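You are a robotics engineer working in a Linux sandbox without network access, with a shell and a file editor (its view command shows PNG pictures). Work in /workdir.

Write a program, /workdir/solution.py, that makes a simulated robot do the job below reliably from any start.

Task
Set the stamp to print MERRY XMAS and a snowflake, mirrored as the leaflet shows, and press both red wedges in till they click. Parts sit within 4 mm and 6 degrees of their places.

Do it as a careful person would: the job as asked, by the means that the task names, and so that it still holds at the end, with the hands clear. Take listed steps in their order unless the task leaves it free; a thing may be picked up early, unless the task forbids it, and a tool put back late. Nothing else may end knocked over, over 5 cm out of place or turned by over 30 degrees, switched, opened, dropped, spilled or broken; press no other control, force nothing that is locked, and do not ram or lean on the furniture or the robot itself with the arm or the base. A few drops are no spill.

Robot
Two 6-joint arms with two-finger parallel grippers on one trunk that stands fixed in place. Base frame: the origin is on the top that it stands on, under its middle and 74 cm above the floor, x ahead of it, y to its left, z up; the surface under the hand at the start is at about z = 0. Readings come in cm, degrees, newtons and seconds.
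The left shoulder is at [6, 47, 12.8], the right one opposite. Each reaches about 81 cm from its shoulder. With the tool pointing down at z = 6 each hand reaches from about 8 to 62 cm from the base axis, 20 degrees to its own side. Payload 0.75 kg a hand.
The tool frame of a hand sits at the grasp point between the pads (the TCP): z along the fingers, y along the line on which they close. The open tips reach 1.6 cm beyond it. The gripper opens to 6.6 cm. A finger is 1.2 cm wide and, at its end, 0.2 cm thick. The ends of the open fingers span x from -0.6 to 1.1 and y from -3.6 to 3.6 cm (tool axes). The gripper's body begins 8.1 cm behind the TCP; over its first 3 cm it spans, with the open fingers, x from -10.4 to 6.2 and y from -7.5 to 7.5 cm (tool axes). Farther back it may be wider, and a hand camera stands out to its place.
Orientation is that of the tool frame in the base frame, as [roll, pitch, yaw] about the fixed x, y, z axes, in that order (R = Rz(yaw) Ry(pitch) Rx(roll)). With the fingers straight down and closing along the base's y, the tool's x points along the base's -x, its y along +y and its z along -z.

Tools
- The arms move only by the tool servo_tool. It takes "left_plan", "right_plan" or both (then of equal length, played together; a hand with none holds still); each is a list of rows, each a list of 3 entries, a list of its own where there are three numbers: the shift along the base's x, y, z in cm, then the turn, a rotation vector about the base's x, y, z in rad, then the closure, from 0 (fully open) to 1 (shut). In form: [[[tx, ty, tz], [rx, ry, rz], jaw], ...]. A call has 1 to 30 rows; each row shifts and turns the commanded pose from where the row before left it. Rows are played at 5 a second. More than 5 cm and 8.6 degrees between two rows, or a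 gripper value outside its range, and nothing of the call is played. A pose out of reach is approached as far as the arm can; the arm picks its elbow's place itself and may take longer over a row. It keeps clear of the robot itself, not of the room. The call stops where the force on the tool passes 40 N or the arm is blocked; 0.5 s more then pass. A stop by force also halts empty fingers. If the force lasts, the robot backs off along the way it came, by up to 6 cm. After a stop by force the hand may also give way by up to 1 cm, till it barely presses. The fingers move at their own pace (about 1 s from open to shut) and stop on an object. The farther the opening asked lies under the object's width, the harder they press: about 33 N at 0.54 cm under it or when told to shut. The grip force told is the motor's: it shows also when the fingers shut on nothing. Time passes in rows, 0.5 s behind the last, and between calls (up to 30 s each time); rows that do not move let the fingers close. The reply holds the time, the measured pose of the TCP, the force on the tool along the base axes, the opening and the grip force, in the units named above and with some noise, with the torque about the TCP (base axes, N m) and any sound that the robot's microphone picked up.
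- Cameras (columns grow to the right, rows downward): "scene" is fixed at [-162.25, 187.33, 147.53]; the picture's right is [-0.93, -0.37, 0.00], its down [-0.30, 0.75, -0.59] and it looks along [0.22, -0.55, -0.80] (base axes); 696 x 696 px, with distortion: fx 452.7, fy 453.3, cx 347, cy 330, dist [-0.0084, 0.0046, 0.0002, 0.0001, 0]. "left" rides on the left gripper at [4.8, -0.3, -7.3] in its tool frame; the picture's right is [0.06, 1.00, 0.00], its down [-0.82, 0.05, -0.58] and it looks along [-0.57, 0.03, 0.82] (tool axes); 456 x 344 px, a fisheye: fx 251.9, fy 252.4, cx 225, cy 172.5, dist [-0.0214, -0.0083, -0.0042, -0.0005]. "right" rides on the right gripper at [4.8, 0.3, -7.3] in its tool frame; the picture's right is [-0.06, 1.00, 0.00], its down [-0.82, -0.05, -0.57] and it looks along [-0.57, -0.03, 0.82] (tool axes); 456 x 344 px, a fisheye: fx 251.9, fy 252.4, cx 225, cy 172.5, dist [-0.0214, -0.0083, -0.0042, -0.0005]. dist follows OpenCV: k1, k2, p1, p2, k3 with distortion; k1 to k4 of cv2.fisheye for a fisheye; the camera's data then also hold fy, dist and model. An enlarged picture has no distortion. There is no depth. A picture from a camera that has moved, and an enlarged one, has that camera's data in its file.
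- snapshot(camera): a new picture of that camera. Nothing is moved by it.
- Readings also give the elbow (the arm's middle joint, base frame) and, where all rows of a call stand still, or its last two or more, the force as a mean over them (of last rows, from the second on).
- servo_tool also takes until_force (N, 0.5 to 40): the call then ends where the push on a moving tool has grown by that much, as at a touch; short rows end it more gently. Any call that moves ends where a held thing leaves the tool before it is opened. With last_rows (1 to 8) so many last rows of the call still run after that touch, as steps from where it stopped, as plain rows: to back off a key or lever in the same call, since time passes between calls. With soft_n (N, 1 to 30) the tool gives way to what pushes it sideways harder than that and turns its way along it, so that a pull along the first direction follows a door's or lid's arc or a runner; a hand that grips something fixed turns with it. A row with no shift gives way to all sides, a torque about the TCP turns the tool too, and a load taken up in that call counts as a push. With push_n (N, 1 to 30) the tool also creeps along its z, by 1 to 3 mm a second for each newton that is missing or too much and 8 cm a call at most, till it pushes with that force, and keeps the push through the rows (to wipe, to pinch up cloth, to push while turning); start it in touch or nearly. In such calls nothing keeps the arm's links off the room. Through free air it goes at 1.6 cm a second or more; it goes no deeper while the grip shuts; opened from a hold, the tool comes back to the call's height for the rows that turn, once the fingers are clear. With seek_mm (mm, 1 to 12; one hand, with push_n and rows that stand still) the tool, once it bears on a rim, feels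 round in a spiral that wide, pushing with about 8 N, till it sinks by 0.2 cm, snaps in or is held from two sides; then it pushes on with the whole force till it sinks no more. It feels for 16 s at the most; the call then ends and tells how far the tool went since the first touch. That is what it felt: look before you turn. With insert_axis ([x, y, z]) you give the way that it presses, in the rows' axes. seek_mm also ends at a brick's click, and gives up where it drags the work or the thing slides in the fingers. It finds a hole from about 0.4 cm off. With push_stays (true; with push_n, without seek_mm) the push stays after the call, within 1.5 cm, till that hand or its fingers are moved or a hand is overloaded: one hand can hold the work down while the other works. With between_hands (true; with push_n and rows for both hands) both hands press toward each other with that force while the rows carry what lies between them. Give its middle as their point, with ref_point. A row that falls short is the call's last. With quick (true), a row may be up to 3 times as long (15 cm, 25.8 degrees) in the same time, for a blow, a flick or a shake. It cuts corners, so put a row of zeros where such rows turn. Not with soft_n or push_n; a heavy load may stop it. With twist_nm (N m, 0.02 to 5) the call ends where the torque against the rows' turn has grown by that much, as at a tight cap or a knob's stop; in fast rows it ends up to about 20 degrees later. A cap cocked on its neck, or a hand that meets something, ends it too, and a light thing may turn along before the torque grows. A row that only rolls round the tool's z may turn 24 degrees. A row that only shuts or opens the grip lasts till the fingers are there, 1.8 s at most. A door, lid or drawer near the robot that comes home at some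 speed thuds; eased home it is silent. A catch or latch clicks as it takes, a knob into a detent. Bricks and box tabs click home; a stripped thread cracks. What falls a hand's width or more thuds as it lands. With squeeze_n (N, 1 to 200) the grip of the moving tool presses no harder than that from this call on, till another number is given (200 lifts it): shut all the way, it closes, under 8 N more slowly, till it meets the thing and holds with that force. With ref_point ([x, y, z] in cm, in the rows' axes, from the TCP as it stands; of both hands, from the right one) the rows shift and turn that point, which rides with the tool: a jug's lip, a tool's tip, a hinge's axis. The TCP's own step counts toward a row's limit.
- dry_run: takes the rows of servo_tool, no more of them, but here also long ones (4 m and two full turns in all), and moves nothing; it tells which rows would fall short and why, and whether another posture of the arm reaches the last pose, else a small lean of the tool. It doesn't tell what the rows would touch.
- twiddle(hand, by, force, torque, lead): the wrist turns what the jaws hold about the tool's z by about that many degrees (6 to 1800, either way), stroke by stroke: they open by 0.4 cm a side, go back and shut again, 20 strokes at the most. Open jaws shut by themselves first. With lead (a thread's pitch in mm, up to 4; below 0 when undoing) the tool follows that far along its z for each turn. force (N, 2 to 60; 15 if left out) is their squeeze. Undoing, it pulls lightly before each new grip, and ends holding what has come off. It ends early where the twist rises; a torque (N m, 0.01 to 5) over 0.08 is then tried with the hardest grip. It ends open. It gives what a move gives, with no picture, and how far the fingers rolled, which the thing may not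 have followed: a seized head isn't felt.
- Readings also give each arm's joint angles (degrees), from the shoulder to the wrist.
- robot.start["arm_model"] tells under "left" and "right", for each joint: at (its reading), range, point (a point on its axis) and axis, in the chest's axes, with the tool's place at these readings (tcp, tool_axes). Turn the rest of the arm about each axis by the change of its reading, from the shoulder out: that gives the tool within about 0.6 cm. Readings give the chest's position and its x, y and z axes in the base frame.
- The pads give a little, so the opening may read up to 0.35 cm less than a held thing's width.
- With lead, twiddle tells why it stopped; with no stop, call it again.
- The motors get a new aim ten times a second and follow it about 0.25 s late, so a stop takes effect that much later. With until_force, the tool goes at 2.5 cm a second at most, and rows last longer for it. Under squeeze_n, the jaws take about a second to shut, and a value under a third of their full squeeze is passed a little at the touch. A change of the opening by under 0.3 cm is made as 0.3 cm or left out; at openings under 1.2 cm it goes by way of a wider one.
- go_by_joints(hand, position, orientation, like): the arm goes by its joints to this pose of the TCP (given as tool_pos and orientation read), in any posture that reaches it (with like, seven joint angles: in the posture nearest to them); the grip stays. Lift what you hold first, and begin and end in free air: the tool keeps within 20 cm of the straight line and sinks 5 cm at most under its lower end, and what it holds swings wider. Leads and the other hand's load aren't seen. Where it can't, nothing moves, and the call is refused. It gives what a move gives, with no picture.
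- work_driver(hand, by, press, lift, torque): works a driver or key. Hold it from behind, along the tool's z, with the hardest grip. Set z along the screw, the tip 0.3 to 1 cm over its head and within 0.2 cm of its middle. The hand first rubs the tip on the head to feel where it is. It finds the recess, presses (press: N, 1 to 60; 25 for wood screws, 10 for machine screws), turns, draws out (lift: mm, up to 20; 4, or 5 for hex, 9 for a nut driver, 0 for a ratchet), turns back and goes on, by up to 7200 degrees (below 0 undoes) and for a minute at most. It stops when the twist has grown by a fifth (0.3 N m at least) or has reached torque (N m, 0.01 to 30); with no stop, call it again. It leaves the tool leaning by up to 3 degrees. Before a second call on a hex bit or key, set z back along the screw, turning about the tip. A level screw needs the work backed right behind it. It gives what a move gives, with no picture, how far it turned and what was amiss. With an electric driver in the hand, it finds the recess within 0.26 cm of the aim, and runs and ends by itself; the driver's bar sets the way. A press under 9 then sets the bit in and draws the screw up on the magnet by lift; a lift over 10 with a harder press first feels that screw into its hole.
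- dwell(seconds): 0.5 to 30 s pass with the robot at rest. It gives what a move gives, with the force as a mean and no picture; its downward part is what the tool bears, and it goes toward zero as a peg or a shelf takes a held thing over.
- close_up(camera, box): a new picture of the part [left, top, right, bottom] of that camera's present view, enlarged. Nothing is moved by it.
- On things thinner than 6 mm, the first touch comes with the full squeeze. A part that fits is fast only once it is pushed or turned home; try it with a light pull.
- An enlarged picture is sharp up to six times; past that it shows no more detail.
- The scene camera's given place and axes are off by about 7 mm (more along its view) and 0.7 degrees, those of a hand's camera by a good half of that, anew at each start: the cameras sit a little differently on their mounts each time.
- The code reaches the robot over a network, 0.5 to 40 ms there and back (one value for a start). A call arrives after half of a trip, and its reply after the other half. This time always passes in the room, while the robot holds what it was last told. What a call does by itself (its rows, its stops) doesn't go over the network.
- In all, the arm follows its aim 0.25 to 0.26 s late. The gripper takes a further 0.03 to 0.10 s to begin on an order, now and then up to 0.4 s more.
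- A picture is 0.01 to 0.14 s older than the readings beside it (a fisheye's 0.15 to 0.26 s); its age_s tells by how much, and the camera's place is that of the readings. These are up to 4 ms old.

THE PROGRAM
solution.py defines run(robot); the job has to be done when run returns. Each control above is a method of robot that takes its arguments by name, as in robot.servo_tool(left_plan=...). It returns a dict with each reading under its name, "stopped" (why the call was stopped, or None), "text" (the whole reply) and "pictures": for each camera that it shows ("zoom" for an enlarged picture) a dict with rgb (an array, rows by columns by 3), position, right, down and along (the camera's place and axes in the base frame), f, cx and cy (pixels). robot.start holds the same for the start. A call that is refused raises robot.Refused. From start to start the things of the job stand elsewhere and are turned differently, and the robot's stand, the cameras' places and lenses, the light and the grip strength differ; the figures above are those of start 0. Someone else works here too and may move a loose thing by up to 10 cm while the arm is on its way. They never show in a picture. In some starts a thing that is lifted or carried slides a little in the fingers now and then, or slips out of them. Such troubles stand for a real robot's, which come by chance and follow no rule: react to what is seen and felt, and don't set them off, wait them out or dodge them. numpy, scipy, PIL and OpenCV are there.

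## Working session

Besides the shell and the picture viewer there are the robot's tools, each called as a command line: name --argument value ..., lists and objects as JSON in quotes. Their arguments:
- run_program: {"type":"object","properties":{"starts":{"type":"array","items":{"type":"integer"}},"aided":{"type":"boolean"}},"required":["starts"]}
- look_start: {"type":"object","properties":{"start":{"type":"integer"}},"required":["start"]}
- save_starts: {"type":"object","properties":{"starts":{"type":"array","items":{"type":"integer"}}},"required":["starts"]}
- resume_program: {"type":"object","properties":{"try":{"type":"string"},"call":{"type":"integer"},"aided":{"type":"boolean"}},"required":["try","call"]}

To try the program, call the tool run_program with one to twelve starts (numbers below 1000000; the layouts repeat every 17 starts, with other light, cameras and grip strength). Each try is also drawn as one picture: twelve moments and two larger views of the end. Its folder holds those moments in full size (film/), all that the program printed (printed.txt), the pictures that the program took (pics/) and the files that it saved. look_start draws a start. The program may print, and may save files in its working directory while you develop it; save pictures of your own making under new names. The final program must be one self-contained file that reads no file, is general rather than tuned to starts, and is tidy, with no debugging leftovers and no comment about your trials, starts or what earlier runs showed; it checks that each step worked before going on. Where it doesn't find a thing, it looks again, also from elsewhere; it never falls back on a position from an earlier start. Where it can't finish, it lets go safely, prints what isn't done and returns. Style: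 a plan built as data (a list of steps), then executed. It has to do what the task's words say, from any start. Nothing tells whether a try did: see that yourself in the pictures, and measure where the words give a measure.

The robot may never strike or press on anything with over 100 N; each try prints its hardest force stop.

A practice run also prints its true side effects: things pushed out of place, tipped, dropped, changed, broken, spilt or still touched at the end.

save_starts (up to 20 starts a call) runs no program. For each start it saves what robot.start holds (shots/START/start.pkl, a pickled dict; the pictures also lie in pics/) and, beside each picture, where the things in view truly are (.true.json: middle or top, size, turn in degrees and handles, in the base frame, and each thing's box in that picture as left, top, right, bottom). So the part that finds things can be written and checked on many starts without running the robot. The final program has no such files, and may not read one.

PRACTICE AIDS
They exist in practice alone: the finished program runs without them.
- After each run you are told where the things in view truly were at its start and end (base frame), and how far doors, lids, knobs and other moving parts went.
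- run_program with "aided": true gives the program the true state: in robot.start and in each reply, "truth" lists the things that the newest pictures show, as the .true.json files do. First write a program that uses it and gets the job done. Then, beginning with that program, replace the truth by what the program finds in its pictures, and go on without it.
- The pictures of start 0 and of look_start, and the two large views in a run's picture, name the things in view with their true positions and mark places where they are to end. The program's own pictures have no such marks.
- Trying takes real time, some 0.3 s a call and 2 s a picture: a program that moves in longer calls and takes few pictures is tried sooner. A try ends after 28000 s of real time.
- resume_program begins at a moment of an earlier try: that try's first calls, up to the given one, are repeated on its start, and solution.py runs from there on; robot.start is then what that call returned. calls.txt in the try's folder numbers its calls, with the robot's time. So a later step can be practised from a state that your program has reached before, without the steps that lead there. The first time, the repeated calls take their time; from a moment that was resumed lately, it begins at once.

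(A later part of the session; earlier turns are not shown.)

```bash
cd /workdir && cat src/20_view.py src/30_models.py
```

```text
# ---------------------------------------------------------------- pictures

class Lens:
    """The optics that took a picture."""

    def __init__(self, picture):
        self.f = picture["f"]
        self.scale = np.array([self.f, picture.get("fy", self.f)])
        self.centre = np.array([picture["cx"], picture["cy"]])
        self.size = np.array(picture["rgb"].shape[1::-1])
        self.dist = picture["dist"] if picture.get("model") == "fisheye" else None

    def project(self, points):
        """Pixels of points given in the camera's frame."""
        if self.dist is None:
            flat = points[..., :2] / np.maximum(points[..., 2:], 1e-3)
        else:
            radius = norm(points[..., :2], axis=-1, keepdims=True) + 1e-9
            angle = np.minimum(np.arctan2(radius, points[..., 2:]), 1.35)
            flat = points[..., :2] / radius * angle * (1 + sum(k * angle ** (2 * i + 2) for i, k in enumerate(self.dist)))
        return flat * self.scale + self.centre


class View:
    """One picture of the hand camera, its colours balanced on the table. Places are given in the base frame."""

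    def __init__(self, picture, balance, camera, fingers):
        self.lens, self.camera, self.fingers = Lens(picture), camera, fingers
        self.eye, self.to_camera = camera[:3, 3], inv(camera)
        self.rgb = cv2.GaussianBlur(picture["rgb"].astype(np.float32), (0, 0), 0.7) * np.float32(balance)

    def project(self, points):
        return self.lens.project(apply(self.to_camera, points))

    def per_cm(self, points):
        return self.lens.f / np.median(norm(points - self.eye, axis=-1))

    def shows(self, points, solids=(), margin=5):
        """Which points are in the picture, and hidden neither by the fingers nor by these convex solids."""
        pixels = self.project(points)
        shown = np.all((pixels > margin) & (pixels < self.lens.size - 1 - margin), -1)
        for corners in (*self.fingers, *solids):
            planes = ConvexHull(corners).equations
            rate = (points - self.eye) @ planes[:, :3].T + 1e-12
            share = -(planes[:, :3] @ self.eye + planes[:, 3]) / rate
            shown &= np.where(rate < 0, share, 0).max(-1) >= np.where(rate > 0, share, 1).min(-1)
        return shown

    def sample(self, pixels):
        maps = np.float32(pixels).reshape(len(pixels), -1, 2)
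        return cv2.remap(self.rgb, maps, None, cv2.INTER_LINEAR).reshape(pixels.shape[:-1] + (3,))

    def plan_view(self, frame, half, per_cm):
        """The picture redrawn on the x-y plane of a frame, rows along y, and the place of each of its pixels."""
        ticks = np.arange(-round(half * per_cm), round(half * per_cm) + 1) / per_cm
        x, y = np.meshgrid(ticks, ticks)
        points = apply(frame, np.stack([x, y, 0 * x], -1))
        return self.sample(self.project(points)), points


def table_balance(picture):
    """Colour gains that make the table a neutral mid grey."""
    rgb = picture["rgb"][5:110, 60:-60].reshape(-1, 3).astype(float)
    return 110 / np.median(rgb, 0)


def is_red(rgb):
    return (rgb[..., 0] > 1.75 * rgb[..., 1] + 6) & (rgb[..., 1] < 1.35 * rgb[..., 2] + 8)


def is_wood(rgb):
    """The colours of a block: its wooden body and its salmon pad."""
    return (rgb[..., 0] > 1.38 * rgb[..., 2] + 4) & ~is_red(rgb)


def is_grey(rgb):
    return (rgb[..., 1] > 42) & (abs(rgb[..., 0] - rgb[..., 2]) < 0.2 * rgb[..., 1] + 3)


# An edge is sought in one mix of the colours, which falls on leaving the known side of the edge.
# Edges of the holder's grey top may rise or fall; there the first one from the inside counts.
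GREY, RED, PAD, WOOD = range(4)
EDGE_MIX = np.array([[0.3, 0.4, 0.3], [1, -0.5, -0.5], [1, 0, 0], [1, 0, -1]])
EDGE_STRENGTH = np.array([2.0, 2.0, 3.5, 1.5])


def edge_table(points, tangents, outward, kind):
    """Edge samples as rows: point, tangent, direction out of the known side, kind."""
    points = np.asarray(points, float)
    rest = [np.broadcast_to(a, points.shape) for a in (tangents, outward)]
    return np.c_[points, rest[0], rest[1], np.full(len(points), kind)]


def find_edges(view, pose, edges, reach):
    """Where the picture shows each edge sample: pixel, normal, and whether it was found."""
    points = apply(pose, edges[:, :3])
    pixels, per_cm = view.project(points), view.per_cm(points)
    tangent = unit(view.project(apply(pose, edges[:, :3] + 0.01 * edges[:, 3:6])) - pixels)
    normal = tangent[:, ::-1] * [-1, 1]
    outward = view.project(apply(pose, edges[:, :3] + 0.01 * edges[:, 6:9])) - pixels
    normal *= np.sign((normal * outward).sum(1))[:, None]
    span = max(2.0, round(reach * per_cm))
    across = np.arange(-span - 3, span + 3.1, 0.5)
    along = np.linspace(-1, 1, 5) * np.clip(0.04 * per_cm, 1, 3)
    profile = view.sample(pixels[:, None, None] + normal[:, None, None] * across[:, None, None]
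                          + tangent[:, None, None] * along[:, None]).mean(2)
    kind = edges[:, 9].astype(int)
    fall = -gaussian_filter1d((profile * EDGE_MIX[kind][:, None]).sum(2), 1.5, axis=1, order=1, mode="nearest") * 2
    fall[kind == GREY] = abs(fall[kind == GREY])
    inner = fall[:, 5:-5]
    peaks = (inner >= fall[:, 4:-6]) & (inner > fall[:, 6:-4]) & (inner > EDGE_STRENGTH[kind][:, None])
    strength = np.where(peaks, inner, 0)
    first = (strength > 0.3 * strength.max(1, keepdims=True)).argmax(1)
    best = np.where(kind == GREY, first, strength.argmax(1)) + 5
    rows = np.arange(len(edges))
    before, peak, after = (fall[rows, best + i] for i in (-1, 0, 1))
    offset = across[best] + 0.25 * (before - after) / np.minimum(before - 2 * peak + after, -1e-6)
    inside, outside = profile[rows, best - 5], profile[rows, best + 5]
    warmth_falls = outside[:, 0] - outside[:, 2] < 0.6 * (inside[:, 0] - inside[:, 2])
    colour_fits = np.choose(kind, [is_grey(inside) & ~is_wood(outside), is_red(inside),
                                   inside[:, 0] > np.maximum(1.25 * inside[:, 2], 1.5 * outside[:, 0]),
                                   is_wood(inside) & warmth_falls])
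    return pixels + normal * offset[:, None], normal, peaks.any(1) & colour_fits


Fit = namedtuple("Fit", "pose spread support found")
NUDGE = 1e-4
NUDGES = [small_move(NUDGE * step) for step in np.eye(6)]


def fit_pose(view, guess, edges_from, slack, reaches, solids=()):
    """Fits a model's pose to the edges in a picture.

    edges_from(eye) gives the model's edges as seen from a point of its frame; slack holds the standard deviations
    (cm, rad) of the guess in its own axes. The result tells the pose, its standard deviations, and the share and
    the number of the edge samples in sight that were found.
    """
    pose, failed = guess, Fit(guess, np.array(slack), 0.0, 0)
    prior = np.diag(1 / np.asarray(slack, float) ** 2)
    for reach in reaches:
        edges = edges_from(apply(inv(pose), view.eye))
        edges = edges[view.shows(apply(pose, edges[:, :3]), solids)]
        if len(edges) < 8:
            return failed
        found, normal, good = find_edges(view, pose, edges, reach)
        points, found, normal = edges[good, :3], found[good], normal[good]
        if len(points) < 8:
            return failed
        per_cm = view.per_cm(apply(pose, points))
        scale = max(reach / 4, 0.5 / per_cm)

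        def misses(trial):
            return ((view.project(apply(trial, points)) - found) * normal).sum(1) / per_cm

        for _ in range(3):
            miss = misses(pose)
            slope = np.stack([(misses(pose @ nudge) - miss) / NUDGE for nudge in NUDGES], 1)
            weight = 1 / (1 + (miss / scale) ** 2) ** 2 / (0.02 ** 2 + (1 / per_cm) ** 2)
            information = slope.T @ (slope * weight[:, None]) + prior
            pose = pose @ small_move(-np.linalg.solve(information, slope.T @ (weight * miss)
                                                      + prior @ move_of(inv(guess) @ pose)))
    close = (abs(misses(pose)) < 0.02 + 0.8 / per_cm).sum()
    return Fit(pose, np.sqrt(np.diag(inv(information))), close / len(edges), close)


def best_fit(fits):
    return max(fits, key=lambda fit: fit.support * fit.found)


# ---------------------------------------------------------------- shapes of the parts

def rectangle_edges(x0, x1, y0, y1, z, kind, known_inside=True, spacing=0.3):
    corners = np.array([[x0, y0, z], [x1, y0, z], [x1, y1, z], [x0, y1, z]], float)
    sides = []
    for start, end in zip(corners, np.roll(corners, -1, 0)):
        length, tangent = norm(end - start), unit(end - start)
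        inset = min(0.45, 0.3 * length) if length > 3 else 0.15
        at = np.linspace(inset, length - inset, max(int(length / spacing), 9 if length > 1 else 2))
        outward = np.cross(tangent, [0, 0, 1]) * (1 if known_inside else -1)
        sides.append(edge_table(start + at[:, None] * tangent, tangent, outward, kind))
    return np.vstack(sides)


def box_outline(half, radius, centre, eye, kind):
    """The outline of a box with rounded edges as seen from eye."""
    core, eye = np.array(half) - radius, eye - centre
    sides = []
    for axis, sign_a, sign_b in itertools.product(range(3), (1, -1), (1, -1)):
        a, b = (axis + 1) % 3, (axis + 2) % 3
        if (sign_a * eye[a] > core[a]) != (sign_b * eye[b] > core[b]):
            points = np.zeros((12, 3))
            points[:, axis] = np.linspace(-0.85, 0.85, 12) * core[axis]
            points[:, a], points[:, b] = sign_a * core[a], sign_b * core[b]
            outward = unit(np.cross(np.eye(3)[axis], points[0] - eye))
            outward *= np.sign(outward @ points[0])
            sides.append(edge_table(points + radius * outward + centre, np.eye(3)[axis], outward, kind))
    return np.vstack(sides)


def box_corners(pose, size, margin=0.0):
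    """The corners of a box whose frame lies under its middle."""
    signs = np.array(list(itertools.product((-1, 1), repeat=3)))
    return apply(pose, signs * (np.array(size) / 2 + margin) + [0, 0, size[2] / 2])


def snowflake_lines():
    lines = []
    for angle in np.radians(90 + 60 * np.arange(6)):
        def heading(by):
            return np.array([np.cos(angle + by), np.sin(angle + by)])
        lines.append([(0, 0), 0.665 * heading(0)])
        for root, length in ((0.265, 0.2), (0.45, 0.145)):
            fork = root * heading(0)
            lines.append([fork + length * heading(0.8), fork, fork + length * heading(-0.8)])
    return lines


class Glyph:
    """The raised, mirrored sign on a block, drawn in round-ended strokes."""

    def __init__(self, lines, half_width=0.131, reversible=False):
        self.strokes = np.array([pair for line in lines for pair in zip(line, line[1:])], float)
        self.half_width, self.reversible = half_width, reversible
        points, normals = [], []
        for start, end in self.strokes:
            tangent = unit(end - start)
            side = tangent[::-1] * [-1, 1]
            rim = [(start + at * tangent, sign * side)
                   for at in np.arange(0.04, norm(end - start), 0.09) for sign in (1, -1)]
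            rim += [(tip, sign * tangent * np.cos(a) + side * np.sin(a))
                    for tip, sign in ((start, -1), (end, 1)) for a in (-0.8, 0, 0.8)]
            points += [point + half_width * normal for point, normal in rim]
            normals += [normal for _, normal in rim]
        points, normals = np.array(points), np.array(normals)
        free = self.distance(points + 0.09 * normals) > 0.08
        self.rim, self.normals = points[free], normals[free]

    def distance(self, points):
        start, run = self.strokes[:, 0], self.strokes[:, 1] - self.strokes[:, 0]
        share = np.clip(((points[:, None] - start) * run).sum(2) / (run * run).sum(1), 0, 1)
        return norm(points[:, None] - start - share[..., None] * run, axis=2).min(1) - self.half_width

    def edges(self, eye):
        """The sign's outline against the pad: the foot of the walls that face the eye, the top of the others."""
        facing = ((eye[:2] - self.rim) * self.normals).sum(1) > 0
        points = np.c_[self.rim, np.where(facing, PAD_TOP, BLOCK_SIZE[2])]
        normals = np.c_[self.normals, np.zeros(len(points))]
        beside = points + 0.06 * normals
        sight = (eye - beside) / (eye - beside)[:, 2:]
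        backdrop = beside - sight * (beside[:, 2:] - PAD_TOP)
        clear = np.all(abs(backdrop[:, :2]) < PAD_HALF, 1)
        for height in np.linspace(0, BLOCK_SIZE[2] - PAD_TOP, 3):
            clear &= self.distance((backdrop + height * sight)[:, :2]) > 0.03
        return edge_table(points, np.cross(normals, [0, 0, 1]), -normals, PAD)[clear]


GLYPHS = {
    "M": Glyph([[(-0.52, -0.72), (-0.52, 0.72), (0, -0.21), (0.52, 0.72), (0.52, -0.72)]]),
    "E": Glyph([[(-0.41, 0.72), (0.415, 0.72), (0.415, -0.72), (-0.41, -0.72)], [(0.415, 0), (-0.255, 0)]]),
    "R": Glyph([[(0.415, -0.72), (0.415, 0.72), (-0.19, 0.72), (-0.425, 0.5), (-0.425, 0.19), (-0.19, -0.025),
                 (0.415, -0.025)], [(-0.06, -0.025), (-0.465, -0.72)]]),
    "Y": Glyph([[(-0.515, 0.72), (0, 0), (0.515, 0.72)], [(0, 0), (0, -0.72)]]),
    "X": Glyph([[(-0.46, -0.72), (0.46, 0.72)], [(-0.46, 0.72), (0.46, -0.72)]], reversible=True),
    "A": Glyph([[(-0.52, -0.72), (0, 0.72), (0.52, -0.72)], [(-0.355, -0.26), (0.355, -0.26)]]),
    "S": Glyph([[(-0.4, 0.52), (-0.2, 0.72), (0.2, 0.72), (0.4, 0.52), (0.4, 0.285), (0.28, 0.13), (-0.28, -0.13),
                 (-0.4, -0.285), (-0.4, -0.52), (-0.2, -0.72), (0.2, -0.72), (0.4, -0.52)]], reversible=True),
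    "*": Glyph(snowflake_lines(), half_width=0.052, reversible=True),
}


def block_edges(sign, eye):
    """A block's edges in its own frame: origin under its middle, the sign upright along y."""
    half = np.array([*BLOCK_SIZE[:2], BODY_TOP]) / 2
    body = box_outline(half, 0.06, np.array([0, 0, half[2]]), eye, WOOD)
    pad = rectangle_edges(-PAD_HALF[0], PAD_HALF[0], -PAD_HALF[1], PAD_HALF[1], PAD_TOP, WOOD)
    sight = eye - pad[:, :3]
    overhangs = -(sight * pad[:, 6:9]).sum(1) > 0.4 * sight[:, 2]
    return np.vstack([GLYPHS[sign].edges(eye), body[body[:, 2] < BODY_TOP - 0.15], pad[overhangs]])


def plain_box_edges(size, kind, eye):
    half = np.array(size) / 2
    return box_outline(half, 0.13, np.array([0, 0, half[2]]), eye, kind)


HOLDER_EDGES = np.vstack(
    [rectangle_edges(-5.907, 5.907, -4.305, 4.305, HOLDER_TOP, GREY, spacing=0.45),
     rectangle_edges(-5.657, -5.257, -3.3, 3.3, HOLDER_TOP, RED)]
    + [rectangle_edges(-4.93, 4.93, y - 1.185, y + 1.185, HOLDER_TOP, GREY, known_inside=False) for y in ROW_Y])
PAD_EDGES = np.vstack([edge_table([(-3.456, y + d, FLOOR) for d in np.linspace(-0.7, 0.7, 8)], (0, 1, 0), (1, 0, 0), RED)
                       for y in ROW_Y])


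def holder_edges(eye):
    """The holder's edges in its own frame: origin under its middle, the red bar towards -x."""
    points = PAD_EDGES[:, :3]
    at_top = points + (eye - points) * (HOLDER_TOP - FLOOR) / (eye[2] - FLOOR)
    in_sight = (at_top[:, 0] > -4.6) & (abs(abs(at_top[:, 1]) - ROW_Y[0]) < 0.95)
    return np.vstack([HOLDER_EDGES, PAD_EDGES[in_sight]])
```

```bash
cd /workdir && cat src/35_find.py src/40_arm.py
```

```text
# ---------------------------------------------------------------- finding things in a picture

PLAN_SCALE = 12                                        # pixels per cm of a picture redrawn from above
LOOSE = (2, 2, 2, 0.1, 0.1, 0.1)                       # slack of a fit: nothing known
LEVEL = (0.4, 0.4, 0.04, 0.004, 0.004, 0.15)           # slack of a fit: resting on the table
FINE, COARSE = (0.12, 0.07, 0.05), (0.4, 0.25, 0.12, 0.06)


def peaks_of(scores, places, least, spacing):
    """Indices of the best scores, no two of them nearer than spacing."""
    left, peaks = np.flatnonzero(scores > least), []
    while len(left):
        peaks.append(left[scores[left].argmax()])
        left = left[norm(places[left] - places[peaks[-1]], axis=1) > spacing]
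    return peaks


def find_holder(view, centre, half, slack, contents=()):
    """Looks for the red bar and fits the holder, with these solids in it, beside it. Gives the best fit, or None."""
    image, places = view.plan_view(shift(*centre[:2], HOLDER_TOP), half, PLAN_SCALE)
    red = is_red(image).astype(np.float32)
    x, y = np.mgrid[-45:46, -45:46][::-1] / PLAN_SCALE
    yaws, scores = np.arange(0, 360, 4), []
    for yaw in np.radians(yaws):
        across, along = x * np.cos(yaw) + y * np.sin(yaw), abs(y * np.cos(yaw) - x * np.sin(yaw))
        bar = (abs(across) < 0.17) & (along < 3.2)
        beside = ((across < -0.35) & (across > -0.7) | (abs(across) < 0.3) & (along > 3.45)) & (along < 3.75)
        scores.append(cv2.filter2D(red, -1, np.float32(bar / bar.sum() - beside / beside.sum())).ravel())
    scores, places, fits = np.array(scores), places.reshape(-1, 3), []
    for peak in peaks_of(scores.max(0), places, 0.4, 4)[:2]:
        for yaw in yaws[scores[:, peak].argmax()] + np.array([0, 180]):
            guess = on_table(*places[peak, :2], yaw)
            sight = unit(apply(inv(guess), view.eye))
            for by, nearer in itertools.product((-3, 0, 3), (-slack[2] / 2, 0, slack[2] / 2)):
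                pose = guess @ shift(*(nearer * sight)) @ turn("z", by) @ shift(5.457, 0, 0)
                fits.append(fit_pose(view, pose, holder_edges, slack, COARSE, [apply(pose, solid) for solid in contents]))
    fits = [fit for fit in fits if fit.support > 0.6 and fit.found > 70 and tilt_of(fit.pose) < 15]
    return best_fit(fits) if fits else None


class SignReader:
    """Finds the faces of blocks by correlating the picture with each sign at each turn."""

    RADIUS, YAWS = 14, np.arange(0, 360, 7.5)

    def __init__(self):
        y, x = np.mgrid[-self.RADIUS:self.RADIUS + 1, -self.RADIUS:self.RADIUS + 1].reshape(2, -1) / PLAN_SCALE
        grids = [np.c_[x * np.cos(a) + y * np.sin(a), y * np.cos(a) - x * np.sin(a)] for a in np.radians(self.YAWS)]
        self.masks = np.float32([np.all(abs(grid) < np.array(PAD_HALF) - 0.03, 1) for grid in grids])
        patterns = np.float32([[np.tanh((glyph.distance(grid) - 0.02) / 0.07) for grid in grids]
                               for glyph in GLYPHS.values()]) * self.masks
        patterns -= self.masks * (patterns.sum(2) / self.masks.sum(1))[..., None]
        self.patterns = unit(patterns)

    def find(self, view, frame, half, least=0.6):
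        """(score, sign, pose) of each block whose face lies near the middle of the frame's x-y plane."""
        image, places = view.plan_view(frame, half + self.RADIUS / PLAN_SCALE, PLAN_SCALE)
        inner = np.s_[self.RADIUS:-self.RADIUS, self.RADIUS:-self.RADIUS]
        share = cv2.blur(is_wood(image).astype(np.float32), (19, 19))[inner]
        rows, columns = np.nonzero((share > 0.25) & (share < 0.93))
        if not len(rows):
            return []
        windows = sliding_window_view(image[..., 0] - 0.5 * image[..., 2], (2 * self.RADIUS + 1,) * 2)
        patches, places = windows[rows, columns].reshape(len(rows), -1), places[inner][rows, columns]
        variance = patches ** 2 @ self.masks.T - (patches @ self.masks.T) ** 2 / self.masks.sum(1)
        scores = np.stack([patches @ patterns.T / np.sqrt(np.maximum(variance, 0) + 25 * self.masks.sum(1))
                           for patterns in self.patterns], 1)
        blocks = []
        for peak in peaks_of(scores.max((1, 2)), places, least, 1.35):
            sign, yaw = np.unravel_index(scores[peak].argmax(), scores[peak].shape)
            pose = pose_of(frame[:3, :3], places[peak]) @ turn("z", self.YAWS[yaw]) @ shift(0, 0, -FACE_HEIGHT)
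            blocks.append((scores[peak].max(), list(GLYPHS)[sign], pose))
        return blocks


def find_leaflet(view):
    """A frame on the line where the leaflet stands on the table, x pointing away from the robot, or None."""
    image, places = view.plan_view(shift(55, -25, 0), 24, 4)
    paper = (image[..., 0] > 135) & (image[..., 0] > image[..., 2] + 5) & ~is_wood(image) & ~is_red(image)
    paper &= view.shows(places)
    rows = np.flatnonzero(paper.any(1))
    front = places[rows, paper[rows].argmax(1)]
    if len(front) < 30:
        return None
    lines = [on_table(x, y, yaw) for x, y, _ in front[::3] for yaw in range(-30, 31)]
    votes = [(abs(apply(inv(line), front)[:, 0]) < 0.35).sum() for line in lines]
    return lines[np.argmax(votes)] if max(votes) >= 30 else None


def level_slack(pose):
    """LEVEL in the axes of a thing that lies on any of its sides."""
    return np.sqrt(np.reshape(LEVEL, (2, 3)) ** 2 @ pose[:3, :3] ** 2).ravel()


def turned_about_middle(size, rotation):
    return shift(0, 0, size[2] / 2) @ rotation @ shift(0, 0, -size[2] / 2)


def outline_of(points):
    hull = cv2.convexHull(np.float32(points[:, :2]))
    moments = cv2.moments(hull)
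    return hull, moments["m00"], np.array([moments["m10"], moments["m01"]]) / (moments["m00"] + 1e-9)


def find_boxes(view, centre, half, size, kind):
    """Fits of the plain boxes of this size and colour that lie on the table, on whichever side."""
    image, places = view.plan_view(shift(*centre[:2], 1), half + 2, PLAN_SCALE)
    coloured = np.uint8(is_red(image) if kind == RED else is_wood(image))
    count, labels = cv2.connectedComponents(cv2.morphologyEx(coloured, cv2.MORPH_OPEN, np.ones((3, 3))))
    fits = []
    for label in range(1, count):
        outline, area, middle = outline_of(places[labels == label])
        if not 2 < area < 12 or abs(middle - centre[:2]).max() > half:
            continue
        if not view.shows(np.c_[outline[:, 0], np.ones(len(outline))], margin=8).all():
            continue
        trials = []
        for rest in (np.eye(4), turn("y", 90), turn("x", 90)):
            height = abs(rest[2, :3]) @ size
            guesses = []
            for yaw in range(0, 180, 6):
                pose = on_table(*middle, yaw) @ shift(0, 0, height / 2) @ rest @ shift(0, 0, -size[2] / 2)
                corners = box_corners(pose, size, -0.06)
                model, model_area, model_middle = outline_of(
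                    view.eye + (corners - view.eye) * (1 - view.eye[2]) / (corners[:, 2:] - view.eye[2]))
                shared = cv2.intersectConvexConvex(outline, np.float32(model + middle - model_middle))[0]
                guesses.append((shared / (area + model_area - shared), shift(*(middle - model_middle), 0) @ pose))
            overlap, guess = max(guesses, key=lambda guess: guess[0])
            if overlap > 0.75:
                trials.append(fit_pose(view, guess, partial(plain_box_edges, size, kind), level_slack(guess), (0.2, *FINE)))
        trials = [fit for fit in trials if fit.support > 0.6 and fit.found > 30]
        fits += [max(trials, key=lambda fit: fit.support)] if trials else []
    return fits


def rib_contrast(view, pose):
    """How strongly the three ribs show on the top of a wedge at this pose; None where that face is not in sight."""
    x, y = np.meshgrid(np.linspace(-0.45, 0.45, 19), np.linspace(-0.74, 0.74, 75))
    points = apply(pose, np.stack([x, y, 0 * x + WEDGE_SIZE[2] + 0.035], -1))
    if unit(view.eye - points[37, 9]) @ pose[:3, 2] < -0.12 or not view.shows(points).all():
        return None
    thirds = view.sample(view.project(points)).mean(1).reshape(3, 25, 3)
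    thirds = detrend(thirds, axis=1) / thirds[..., 0].mean()
    alike = min(np.mean(a * b) for a, b in itertools.combinations(thirds, 2))
    return np.sqrt(max(alike, 0))


# ---------------------------------------------------------------- the arm

# The corners of a finger, with a little to spare, in the tool's axes and from the face of its pad.
FINGER = np.array([(x, y, z) for z, xs, ys in ((1.7, (-0.25, 1.05), (0, 0.35)), (-4, (-1.15, 2.5), (0, 2.8)))
                   for x in xs for y in ys])


class Trouble(Exception):
    """Something did not work; the step that met it looks again and retries."""


def hand_down(yaw, lean=0.0):
    """Fingers down, the camera on the side opposite to the heading yaw; lean tips the wrist towards the heading."""
    return turn("z", yaw) @ turn("y", 180 + lean)


class Arm:
    """The right arm. Poses given and told are true poses: the readings corrected by the calibration."""

    JOINTS = [0, 1, 3, 4, 5, 6]
    PLAY = np.radians([0.24, 0.38, 0.4, 0, 0.07, 0.28])     # how far, at least, friction keeps each joint behind its aim
    STIFFNESS = np.degrees([310, 310, 190, 150, 150, 100])  # N cm per rad
    HARDEST = 33    # N
    OPEN = 6.6
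    REST = 3        # still rows after a move, so that the next picture shows the arm at rest

    def __init__(self, robot):
        self.robot = robot
        model, chest = robot.start["arm_model"]["right"], np.array(robot.start["chest position"])
        self.zero = np.radians(model["at"])[self.JOINTS]
        self.limits = np.radians(model["range"])[self.JOINTS]
        self.axes = unit(np.array(model["axis"])[self.JOINTS])
        self.points = np.array(model["point"])[self.JOINTS] + chest
        self.home = from_axes(model["tool_axes"], np.array(model["tcp"]) + chest)
        self.offsets, self.play, self.closure, self.clicks = np.zeros(6), np.zeros(6), 0.0, 0
        self.note(robot.start)
        picture = robot.start["pictures"]["right"]
        self.lens, self.balance = Lens(picture), table_balance(picture)
        camera = from_axes([picture[axis] for axis in ("right", "down", "along")], picture["position"])
        self.given_mount = self.mount = inv(self.forward(self.joints)) @ camera

    def note(self, reply):
        self.reply = reply
        read = pose_of(Rotation.from_euler("xyz", reply["right_orientation"], degrees=True).as_matrix(),
                       reply["right_tool_pos"])
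        self.joints = self.refine(read, np.radians(reply["right_joint angles"])[self.JOINTS])[0]
        self.width = reply["right_grip_width"]
        self.push = reply.get("right_mean force", reply["right_ft_force"])[2]
        self.clicks += any(sound in str(reply.get("heard")) for sound in ("snap", "click"))

    @property
    def pose(self):
        return self.forward(self.joints + self.offsets)

    @property
    def camera(self):
        return self.pose @ self.mount

    @property
    def holds(self):
        return self.closure == 1 and self.width > 1

    def bearing(self, point):
        """The direction (degrees) from the shoulder to a point."""
        return np.degrees(np.arctan2(point[1] - self.points[1, 1], point[0] - self.points[1, 0]))

    def chain(self, joints):
        """The tool's pose and its Jacobian."""
        pose, axes, points = np.eye(4), [], []
        turns = Rotation.from_rotvec(self.axes * (joints - self.zero)[:, None]).as_matrix()
        for axis, point, rotation in zip(self.axes, self.points, turns):
            axes.append(pose[:3, :3] @ axis)
            points.append(apply(pose, point))
            pose = pose @ pose_of(rotation, point - rotation @ point)
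        pose = pose @ self.home
        return pose, np.vstack([np.cross(axes, pose[:3, 3] - np.array(points)).T, np.transpose(axes)])

    def forward(self, joints):
        return self.chain(joints)[0]

    def refine(self, goal, joints):
        for _ in range(25):
            pose, jacobian = self.chain(joints)
            step = np.linalg.lstsq(jacobian, gap_between(pose, goal), rcond=None)[0]
            joints = joints + step / max(1, abs(step).max() / 0.5)
            if abs(step).max() < 1e-5:
                return joints, True
        return joints, False

    def solve(self, goal, margin=6):
        """The joint readings at which the tool is truly at goal, or None where that is not well within reach."""
        wrist = apply(goal, (0, 0, -20)) - self.points[1]
        if norm(wrist) > 59.2:
            return None
        bearing = np.arctan2(wrist[1], wrist[0])
        roll = np.radians(wrapped(np.degrees(bearing - np.arctan2(goal[1, 1], goal[0, 1])) + 90))
        joints, solved = self.refine(goal, np.array([bearing, 0.3, 1.6, 0, 1.2, roll]))
        joints = np.radians(wrapped(np.degrees(joints - self.offsets)))
        room = np.minimum(joints - self.limits[:, 0], self.limits[:, 1] - joints)
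        return joints if solved and room.min() > np.radians(margin) and joints[4] > 0.25 else None

    def line(self, start, end, step=3.0):
        """Poses along a straight line between two postures, with the hand turning the way the joints allow."""
        first, last = self.forward(start), self.forward(end)
        count = int(max(norm(last[:3, 3] - first[:3, 3]) / step, abs(end - start).max() / 0.13,
                        norm(gap_between(first, last)[3:]) / 0.11)) + 1
        while True:
            poses = [pose_of(self.forward(start + (end - start) * share)[:3, :3],
                             first[:3, 3] + (last[:3, 3] - first[:3, 3]) * share)
                     for share in np.linspace(0, 1, count + 1)]
            if all(norm(gap_between(a, b)[3:]) < 0.14 for a, b in zip(poses, poses[1:])):
                return poses
            count += 1 + count // 5

    def rows(self, poses):
        gaps = [gap_between(a, b) for a, b in zip(poses, poses[1:])]
        return [[gap[:3].tolist(), gap[3:].tolist(), self.closure] for gap in gaps]

    def play_rows(self, rows, **options):
        for first in range(0, len(rows), 30):
            self.note(self.robot.servo_tool(right_plan=rows[first:first + 30], **options))
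            if self.reply["stopped"]:
                break
        return self.reply["stopped"]

    def drive(self, target, step=3.0, **options):
        """One straight move to these joint readings; the aim first crosses each joint's play."""
        start, wanted = self.joints, target - self.joints
        moving = abs(wanted) > np.radians(0.03)
        lead = np.where(moving, np.sign(wanted) * self.PLAY, self.play)
        poses = [self.forward(start + self.play)] + self.line(start + lead, start + lead + wanted * moving, step)
        stopped = self.play_rows(self.rows(poses + poses[-1:] * self.REST), **options)
        stuck = moving & (np.sign(wanted) * (self.joints - start) < np.minimum(0.3 * abs(wanted), np.radians(0.12)))
        self.play = np.where(stuck, 0.6 * lead, lead)
        return stopped

    def aim_for(self, goal):
        """Joint readings for goal. A small sideways step is left to the wrist, whose joints do not stick."""
        target = self.solve(goal, margin=1)
        if target is None:
            raise Trouble("a pose is out of reach")
        pose, jacobian = self.chain(self.joints + self.offsets)
        gap, wanted = gap_between(pose, goal), target - self.joints
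        for held in ([0, 1, 2], [0]):
            step = wanted.copy()
            step[held] = 0
            step[3:5] += np.linalg.lstsq(jacobian[:3, 3:5], gap[:3] - jacobian[:3] @ step, rcond=None)[0]
            step[5] += jacobian[3:, 5] @ (gap[3:] - jacobian[3:] @ step)
            left = gap - jacobian @ step
            if norm(left[:3]) < 0.06 and norm(left[3:]) < 0.014 and abs(wanted[held]).max() < 0.012:
                step[5] *= abs(step[5]) > 0.008
                return self.joints + step
        return target

    def move(self, goal, within=0.3, step=3.0, rounds=4):
        """Goes straight to goal and trims until the tool is that close, as far as the rounds allow."""
        for _ in range(rounds):
            stopped = self.drive(self.aim_for(goal), step)
            if stopped:
                raise Trouble(f"the arm was stopped ({stopped})")
            if self.push > 12:
                raise Trouble("the hand bears on something")
            gap = gap_between(self.pose, goal)
            if norm(gap[:3]) < within and norm(gap[3:]) < 0.02 + 0.05 * within:
                return
            if norm(gap[:3]) > 3:
                raise Trouble("the arm fell short")

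    def press(self):
        """Pushes straight down, ever harder, until something clicks or the push is at its limit; then lets up."""
        aim, clicks, start = self.joints + self.play, self.clicks, self.pose
        step = -2.5 * self.chain(self.joints)[1][2] / self.STIFFNESS
        aims = [self.forward(aim)]
        while (self.clicks == clicks and self.push < self.HARDEST and len(aims) < 20
               and norm(gap_between(start, self.pose)[:3]) < 1.8):
            aims.append(self.forward(aim + len(aims) * step))
            if self.play_rows(self.rows(aims[-2:] + aims[-1:] * self.REST)):
                return
            trace("   press", self.reply["right_mean force"], gap_between(start, self.pose)[:3], self.clicks)  # DEBUG
        self.play_rows(self.rows(aims[::-1] + aims[:1] * self.REST))

    def ease(self):
        """Raises the aim until the tool no longer bears on anything."""
        for _ in range(15):
            if self.push < 5:
                return
            self.play_rows([[[0, 0, 0.3], [0, 0, 0], self.closure]] + [[[0, 0, 0], [0, 0, 0], self.closure]] * self.REST)

    def allows(self, postures):
        """Whether the robot's own check lets the arm go through these postures in straight lines."""
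        poses = [self.forward(self.joints)]
        for start, end in zip([self.joints] + postures[:-1], postures):
            line = self.line(start, end, 6.0)
            poses += line[:0:-5][::-1]
        return "every row is in reach" in self.robot.dry_run(right_plan=self.rows(poses)[:30])["text"]

    def grip(self, opening):
        self.closure = float(np.clip(1 - opening / self.OPEN, 0, 1))
        self.play_rows([[[0, 0, 0], [0, 0, 0], self.closure]] * 2)

    def view_of(self, picture):
        fingers = [apply(self.pose, (FINGER + [0, self.width / 2, 0]) * [1, side, 1]) for side in (1, -1)]
        return View(picture, self.balance, self.camera, fingers)

    def zoom(self, point, radius):
        """An enlarged picture of what lies within that radius of a point."""
        point = apply(inv(self.camera), point)
        half = np.clip(self.lens.f * np.arctan(radius / norm(point)), 36, 150)
        centre = np.clip(self.lens.project(point), half, self.lens.size - half)
        reply = self.robot.close_up(camera="right", box=np.r_[centre - half, centre + half].tolist())
        return self.view_of(reply["pictures"]["zoom"])

    def snapshot(self):
        return self.view_of(self.robot.snapshot(camera="right")["pictures"]["right"])

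    def calibrate(self, sightings):
        """Fits joint offsets and the camera's mount to sightings of one thing that stands on the table.

        A sighting holds the joint readings and the thing's pose in the camera's frame. Returns how far off (cm) each is.
        """
        def gaps(values):
            mount, thing = self.given_mount @ small_move(values[6:12]), on_table(*values[12:])
            return np.array([gap_between(self.forward(joints + values[:6]) @ mount @ seen, thing)
                             for joints, seen in sightings])

        def residuals(values):
            return np.r_[(gaps(values) / np.r_[[0.06] * 3, [0.003] * 3]).ravel(),
                         values[:6] / 0.04, values[6:9] / 0.4, values[9:12] / 0.008]

        first = self.forward(sightings[0][0] + self.offsets) @ self.mount @ sightings[0][1]
        guess = np.r_[self.offsets, move_of(inv(self.given_mount) @ self.mount), first[:2, 3], yaw_of(first)]
        values = least_squares(residuals, guess, loss="soft_l1", f_scale=2.5, x_scale="jac").x
        self.offsets, self.mount = values[:6], self.given_mount @ small_move(values[6:12])
        return norm(gaps(values)[:, :3], axis=1)
```

```bash
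cd /workdir && cat src/50_room.py src/60_scout.py src/65_grips.py
```

```text
# ---------------------------------------------------------------- moving about

def distance_to_box(points, pose, size):
    beyond = abs(apply(inv(pose), points) - [0, 0, size[2] / 2]) - np.array(size) / 2
    return norm(np.maximum(beyond, 0), axis=-1)


class Mover:
    """Chooses poses and routes that keep the hand's body off the table, the things on it and the robot."""

    BODY = np.array([(x, side * y, z) for side in (1, -1) for x, y, z in
                     [(-10.4, 2.5, -9), (-10.4, 2.5, -16), (-7, 2.5, -8.1), (6.2, 2.2, -7.3), (6.2, 2.2, -11),
                      (2, 7.5, -8.1), (-2, 7.5, -8.1), (2, 7.5, -12), (-2, 7.5, -12), (3, 4, -20), (-3, 4, -20)]])
    POSTS = [(0, 0, 6.0, 9), (0, 0, 3.5, 200), (6, -47, 8, 16)]     # the robot's own: x, y, radius, height
    LEAFLET_SLOPE = 0.5
    HUB = (27, -30, 14)

    def __init__(self, arm):
        self.arm, self.leaflet, self.margin = arm, None, 4.0
        self.boxes = list           # gives (pose, size) of the things on the table

    def is_clear(self, pose):
        body = apply(pose, self.BODY)
        for x, y, radius, height in self.POSTS:
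            if np.any((norm(body[:, :2] - (x, y), axis=1) < radius + self.margin) & (body[:, 2] < height + self.margin)):
                return False
        low = body[body[:, 2] < 5.5]
        if len(low) and (low[:, 2].min() < 1.3 or low[:, 1].max() > -8
                         or any(distance_to_box(low, *box).min() < 2.6 for box in self.boxes())):
            return False
        if self.leaflet is None:
            return True
        ahead, _, height = apply(inv(self.leaflet), body).T
        return bool(np.all(ahead < self.LEAFLET_SLOPE * height - self.margin))

    def admits(self, *poses):
        return all(self.is_clear(pose) for pose in poses) and all(self.arm.solve(pose) is not None for pose in poses)

    def leg_is_clear(self, start, end):
        offsets = self.arm.offsets
        return all(self.is_clear(pose) and self.arm.solve(pose, margin=0) is not None
                   for pose in self.arm.line(start + offsets, end + offsets)[1:-1])

    def hubs_from(self, posture):
        hubs = [self.arm.solve(shift(*self.HUB) @ hand_down(heading)) for heading in range(0, 360, 30)]
        hubs = sorted((hub for hub in hubs if hub is not None), key=lambda hub: abs(hub[5] - posture[5]))
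        return itertools.islice((hub for hub in hubs if self.leg_is_clear(posture, hub)), 2)

    def routes(self, goal):
        start, end = self.arm.joints, self.arm.solve(goal, margin=1)
        if end is None:
            return
        if self.leg_is_clear(start, end):
            yield [end]
        for first, last in itertools.product(self.hubs_from(start), self.hubs_from(end)):
            yield [first, last, end]

    def go(self, goal, within=0.6):
        """Takes the hand through free air to goal. Tells whether there was a way."""
        for route in self.routes(goal):
            if self.arm.allows(route):
                for posture in route[:-1]:
                    self.arm.move(self.arm.forward(posture + self.arm.offsets), within=3)
                self.arm.move(goal, within)
                return True
        return False

    def viewpoint(self, point, distance, heading, lean):
        """The pose from which the camera sees a point past the fingers."""
        sight = np.radians(9 if self.arm.holds else 18)
        seen_at = self.arm.mount[:3, 3] + distance * np.array([-np.sin(sight), 0, np.cos(sight)])
        return shift(*point) @ hand_down(heading, lean) @ shift(*-seen_at)

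    def look_at(self, point, distance, heading=None, lean=18):
        """Goes to the admitted viewpoint that is nearest to this heading and lean. Tells whether there was one."""
        if self.arm.closure and not self.arm.holds:
            self.arm.grip(Arm.OPEN)
        bearing = self.arm.bearing(point) if heading is None else heading
        choices = sorted(itertools.product(range(-180, 180, 30), range(-30, 43, 6)),
                         key=lambda choice: abs(choice[0]) / 6 + abs(choice[1] - lean))
        poses = (self.viewpoint(point, distance, bearing + by, tip) for by, tip in choices)
        return any(self.go(pose, within=2) for pose in itertools.islice(filter(self.admits, poses), 12))


# ---------------------------------------------------------------- what lies where

class Part:
    """A block or a wedge. Its frame lies under its middle when it stands upright."""

    def __init__(self, sign, pose):
        self.sign, self.pose = sign, pose
        self.size = np.array(WEDGE_SIZE if sign == WEDGE else BLOCK_SIZE)
        self.known_top = sign not in (WEDGE, None)
        self.origin = self

    def at(self, pose):
        """The same part, thought of at another pose."""
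        thought = copy(self)
        thought.pose = pose
        return thought

    @property
    def centre(self):
        return apply(self.pose, (0, 0, self.size[2] / 2))

    @property
    def reversible(self):
        return self.sign == WEDGE or GLYPHS[self.sign].reversible

    def corners(self, margin=0.05):
        return box_corners(self.pose, self.size, margin)

    def edges(self, eye):
        return plain_box_edges(self.size, RED, eye) if self.sign == WEDGE else block_edges(self.sign, eye)


def stance_of(part):
    """A level frame on the table under a resting part, along its edges, and the part's size in that frame."""
    flat = part.pose[:3, np.argmin(abs(part.pose[2, :3]))]
    frame = on_table(*part.centre[:2], np.degrees(np.arctan2(flat[1], flat[0])))
    return frame, abs(inv(frame) @ part.pose)[:3, :3].round() @ part.size


class Scout:
    """Keeps track of the holder and the parts. The poses of the parts in the holder are given in its frame."""

    TILES = [(x, y, 0) for x, ys in ((28, (-22, -37, -52)), (42, (-52, -37, -22, -7)), (28, (-7,)), (14, (-9, -22, -37)))
             for y in ys]
    NEARBY = (0.25, 0.25, 0.08, 0.006, 0.006, 0.015)     # slack of a fit: the holder where it was last seen
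    SEATED = (0.3, 0.1, 0.1, 0.03, 0.03, 0.03)           # slack of a fit: a part in its groove

    def __init__(self, arm, mover):
        self.arm, self.mover, self.reader = arm, mover, SignReader()
        self.holder, self.loose, self.placed, self.surveys = None, [], [], 0
        mover.boxes = self.boxes

    def boxes(self, without=None):
        """(pose, size) of each thing on the table."""
        boxes = [(part.pose, part.size) for part in self.loose if part is not without]
        boxes += [(self.holder @ part.pose, part.size) for part in self.placed]
        return boxes + [(self.holder, HOLDER_SIZE)] * (self.holder is not None)

    def contents(self, without=None):
        return [part.corners(0.12) for part in self.placed if part is not without]

    def holder_solids(self, without=None):
        """The holder and the parts in it, as solids that hide what lies behind them."""
        return [apply(self.holder, solid) for solid in [box_corners(np.eye(4), HOLDER_SIZE), *self.contents(without)]]

    def search_holder(self, slack):
        last_seen = [] if self.holder is None else [self.holder[:3, 3]]
        for by, place in itertools.product((0, 90), last_seen + self.TILES):
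            if self.mover.look_at(place, 34, self.arm.bearing(place) + by):
                fit = find_holder(self.arm.zoom(place, 13), place, 13, slack, self.contents())
                if fit:
                    self.holder = fit.pose
                    return
        raise Trouble("the holder is nowhere to be seen")

    def calibrate(self):
        """Views the holder from all round to learn how the hand's true pose differs from its readings."""
        sightings = []
        for distance, by, lean in [(28, 0, 12), (24, 70, 24), (18, 140, 0), (26, 100, -10), (17, 0, 30), (26, -70, -4),
                                   (18, -140, 18), (15, -80, 6)]:
            centre = apply(self.holder, (0, 0, HOLDER_TOP))
            if self.mover.look_at(centre, distance, self.arm.bearing(centre) + by, lean):
                view = self.arm.zoom(centre, 9)
                fit = find_holder(view, centre, 10, LOOSE)
                if fit:
                    sightings.append((self.arm.joints, view.to_camera @ fit.pose))
                    misses = self.arm.calibrate(sightings)
                    self.holder = levelled(self.arm.camera @ sightings[-1][1])
        trace("cal", misses.round(2))  # DEBUG
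        if len(sightings) < 5 or misses.max() > 0.4:
            raise Trouble("the views of the holder do not agree")

    def on_free_table(self, point):
        inside = np.all(abs(apply(inv(self.holder), point)[:2]) < (5.9, 4.3))
        return not inside and apply(inv(self.mover.leaflet), point)[0] < 0

    def blocks_in(self, view, centre, half):
        blocks = []
        for _, sign, pose in self.reader.find(view, shift(*centre[:2], FACE_HEIGHT), half, least=0.7):
            part = Part(sign, pose)
            fit = best_fit(fit_pose(view, pose @ turn("z", by), part.edges, LEVEL, FINE)
                           for by in ((0, 60, 120) if sign == "*" else (0,)))
            part.pose = levelled(fit.pose)
            if fit.support > 0.5 and view.shows(part.corners()[1::2]).all():
                blocks.append(part)
        return blocks

    def parts_in(self, view, centre, half):
        wedges = [Part(WEDGE, fit.pose) for fit in find_boxes(view, centre, half, WEDGE_SIZE, RED)]
        return [part for part in self.blocks_in(view, centre, half) + wedges if self.on_free_table(part.centre)]

    def survey(self):
        """Lists the loose parts anew, each time from another side."""
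        found, by = [], (0, 60, -60)[self.surveys % 3]
        self.surveys += 1
        for tile in self.TILES:
            if self.mover.look_at(tile, 34, self.arm.bearing(tile) + by):
                for part in self.parts_in(self.arm.zoom(tile, 12), tile, 11):
                    if all(norm(part.centre - known.centre) > 1.3 for known in found):
                        found.append(part)
        self.loose = found
        trace("survey", "".join(sorted(str(part.sign)[0] for part in found)))  # DEBUG

    def find_ribs(self, wedge):
        """Looks at a wedge from above and from its sides until the ribs show, and turns its frame to suit."""
        heading = yaw_of(stance_of(wedge)[0])
        for by, lean in ((0, 18), (0, -12), (90, -12), (180, -12), (270, -12)):
            if not self.mover.look_at(wedge.centre, 15, heading + by, lean):
                continue
            view = self.arm.zoom(wedge.centre, 2.4)
            fits = find_boxes(view, wedge.centre, 1.5, WEDGE_SIZE, RED)
            if not fits:
                raise Trouble("a wedge is not where it was")
            poses = [fits[0].pose @ turned_about_middle(WEDGE_SIZE, turn("x", angle)) for angle in (0, 90, 180, 270)]
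            contrasts = [rib_contrast(view, pose) or 0 for pose in poses]
            wedge.pose = poses[np.argmax(contrasts)]
            trace("  ribs", np.round(contrasts, 3), wedge.pose[:3, 2])  # DEBUG
            if max(contrasts) > 0.011:
                wedge.known_top = True
                return

    def refit_holder(self, view, solids=()):
        fit = fit_pose(view, self.holder, holder_edges, self.NEARBY, COARSE, [*solids, *self.holder_solids()[1:]])
        if fit.support < 0.5 or fit.found < 25:
            raise Trouble("the holder is not where it was")
        self.holder = fit.pose
        return fit

    def is_seated(self, view, part):
        """Whether the picture shows this part at its place in the holder."""
        fit = fit_pose(view, self.holder @ part.pose, part.edges, self.SEATED, (0.3, *FINE), self.holder_solids(part))
        gap = gap_between(part.pose, inv(self.holder) @ fit.pose)
        trace("  seated", part.sign, round(fit.support, 2), fit.found, gap[:3], np.degrees(gap[3:]).round(1))  # DEBUG
        return fit.support > 0.45 and np.all(abs(gap[:3]) < (0.4, 0.25, 0.35)) and norm(gap[3:]) < 0.1


# ---------------------------------------------------------------- choosing grips

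PINCH = np.array([0.42, 0, 1.15])       # the middle of the pads' ends, in the tool's axes
CARRY = 4.2                             # how high a carried part's underside goes
SPARE = 1.1                             # how much wider than a part the fingers open to take it


def raised(pose, by):
    return shift(0, 0, by) @ pose


def pinch_pose(tips, heading, lean, aside=0.0):
    """The tool's pose over a frame's origin, with the lowest corner of the fingertips at the height tips."""
    height = tips + 0.45 * np.cos(np.radians(lean)) + 0.55 * abs(np.sin(np.radians(lean)))
    return shift(aside, 0, height) @ hand_down(heading, lean) @ shift(*-PINCH)


def grounded(pose, size):
    """A box with this turn, resting on the table over the origin."""
    corners = box_corners(pose, size, -0.03)
    return shift(*-corners.mean(0)[:2], -corners[:, 2].min()) @ pose


def width_in(grip, part):
    return abs(grip[:3, 1]).round() @ part.size


class Grips:
    """Finds grips, as the tool's pose in a part's frame, that serve both where it is taken and where it is set down."""

    FINGERS = np.array([(x, y, 1.6 - up) for up in np.arange(0, 5, 0.7)
                        for x in np.linspace(-0.15 - 0.17 * up, 0.95 + 0.26 * up, 4) for y in (0, 0.25 + 0.4 * up)])

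    def __init__(self, mover, scout):
        self.mover, self.scout = mover, scout

    def serves(self, part, grip):
        """Whether the hand can take or release a loose part at its pose with this grip."""
        tool = part.pose @ grip
        finger = self.FINGERS + [0, (width_in(grip, part) + SPARE) / 2, 0]
        points = apply(tool, np.vstack([finger, finger * [1, -1, 1]]))
        return (all(distance_to_box(points, *box).min() > 0.25 for box in self.scout.boxes(without=part.origin))
                and self.mover.admits(tool, raised(tool, CARRY)))

    def fits_slot(self, grip, slot, holder):
        """Whether a part held with this grip can be set in the slot, the fingers beside the row and over the holder."""
        tips = apply(slot @ grip, self.FINGERS[self.FINGERS[:, 2] > 1.5])
        return (abs(grip[1, 1]) > 0.95 and grip[2, 2] < -0.85 and tips[:, 2].min() > HOLDER_TOP + 0.03
                and self.mover.admits(holder @ slot @ grip, holder @ shift(-0.5, 0, CARRY) @ slot @ grip))

    def slot_grips(self, slot, holder):
        grips = [pinch_pose(1.32, heading, lean, aside=-0.2) for lean in (0, -8, 8, -16, 16) for heading in (0, 180)]
        return [grip for grip in grips if self.fits_slot(grip, slot, holder)]

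    def first_serving(self, grips, part):
        """(pose, grip) with the first of these grips that serves; a reversible part may count as turned end for end."""
        poses = [part.pose] + [part.pose @ turn("z", 180)] * part.reversible
        return next(((pose, grip) for grip in grips for pose in poses if self.serves(part.at(pose), grip)), None)

    def access_to(self, holder):
        """How many grips there are for the corner slot that has the fewest."""
        return min(len(self.slot_grips(shift(x, y, FLOOR), holder)) for x in (FIRST_X, WEDGE_X) for y in ROW_Y)

    def for_dragging(self):
        """(grip, pose) to slide the holder a little, to where its slots are easier to reach; None if there is no need."""
        holder = levelled(self.scout.holder)
        access = self.access_to(holder)
        if access >= 3:
            return None
        poses = [shift(3.8 * np.cos(way), 3.8 * np.sin(way), 0) @ holder @ turn("z", by)
                 for by in (0, -18, 18) for way in np.radians(range(0, 360, 30))]
        poses = [pose for pose in poses
                 if all(distance_to_box(part.centre, pose, HOLDER_SIZE) > 2.5 for part in self.scout.loose)]
        grips = [pinch_pose(0.85, heading, lean, aside) for lean in (0, -12, 12) for aside in (0, -2, 2) for heading in (0, 180)]
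        ranked = sorted(((self.access_to(pose), pose) for pose in poses), key=lambda choice: -choice[0])
        return next(((grip, pose) for better, pose in ranked if better > access for grip in grips
                     if self.mover.admits(holder @ raised(grip, CARRY), holder @ grip, pose @ grip)), None)

    def spots(self, part):
        """Free places on the table that the arm reaches with ease, the nearest first."""
        spots = [np.array([x, y, 0.0]) for x in range(18, 42, 3) for y in range(-52, -12, 3)]
        spots = [spot for spot in spots if 24 < norm(spot - [6, -47, 0]) < 42
                 and all(distance_to_box(spot, *box) > 5 for box in self.scout.boxes(without=part.origin))]
        return sorted(spots, key=lambda spot: norm(spot - part.centre))

    def destination(self, part, grip, pose, suits=bool):
        """This pose (over the origin) at the first spot and turn that the grip serves and that suits."""
        for spot, by in itertools.product(self.spots(part)[:24:2], sorted(range(-180, 180, 30), key=abs)):
            moved = part.at(on_table(*spot[:2], by) @ pose)
            if self.serves(moved, grip) and suits(moved):
                return moved.pose
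        return None

    def for_moving(self, part, suits):
        """(grip, pose) to take a part from above and set it down, on the same side, where it suits better."""
        frame, size = stance_of(part)
        over_origin = shift(*-frame[:3, 3]) @ part.pose
        for lean, heading in itertools.product((0, -8, 8, -16, 16, -24, 24), (0, 180, 90, 270)):
            grip = inv(part.pose) @ frame @ pinch_pose(max(size[2] - 1.3, 0.4), heading, lean)
            pose = self.destination(part, grip, over_origin, suits) if self.serves(part, grip) else None
            if pose is not None:
                return grip, pose
        return None

    def turning_grips(self, part):
        """(grip, pose over the origin after the turn): the hand leans to the part's top, then over to the other side."""
        frame, size = stance_of(part)
        top = part.pose[:3, 2] if abs(part.pose[2, 2]) < 0.5 else part.pose[:3, 0]
        frame = on_table(*part.centre[:2], np.degrees(np.arctan2(top[1], top[0])))
        for heading, lean in ((0, 36), (180, -44)):
            grip = inv(part.pose) @ frame @ pinch_pose(max(size[2] / 2 - 0.55, 0.25), heading, lean, aside=0.15)
            if self.serves(part, grip):
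                turned = pose_of(frame[:3, :3]) @ turn("y", -80) @ inv(frame) @ part.pose
                yield grip, grounded(turned, part.size)

    def for_turning(self, part):
        for grip, turned in self.turning_grips(part):
            pose = self.destination(part, grip, turned)
            if pose is not None:
                return grip, pose
        return None

    def for_resting(self, part, grip):
        """A pose on the table for a held part, on the side that is lowest now."""
        lowest = np.argmax(abs(part.pose[2, :3]))
        down = part.pose[:3, lowest] * -np.sign(part.pose[2, lowest])
        level = pose_of(Rotation.align_vectors([[0, 0, -1]], [down])[0].as_matrix()) @ part.pose
        return self.destination(part, grip, grounded(level, part.size))

    def for_pressing(self, slot):
        """The pose of the shut fingers just over a wedge, in the holder's frame."""
        poses = (slot @ pinch_pose(WEDGE_SIZE[2] + 0.35, heading, lean, aside=-0.2)
                 for lean in (0, -8, 8) for heading in (90, 270, 0, 180))
        return next((pose for pose in poses
                     if self.mover.admits(self.scout.holder @ pose, self.scout.holder @ raised(pose, 3))), None)
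```

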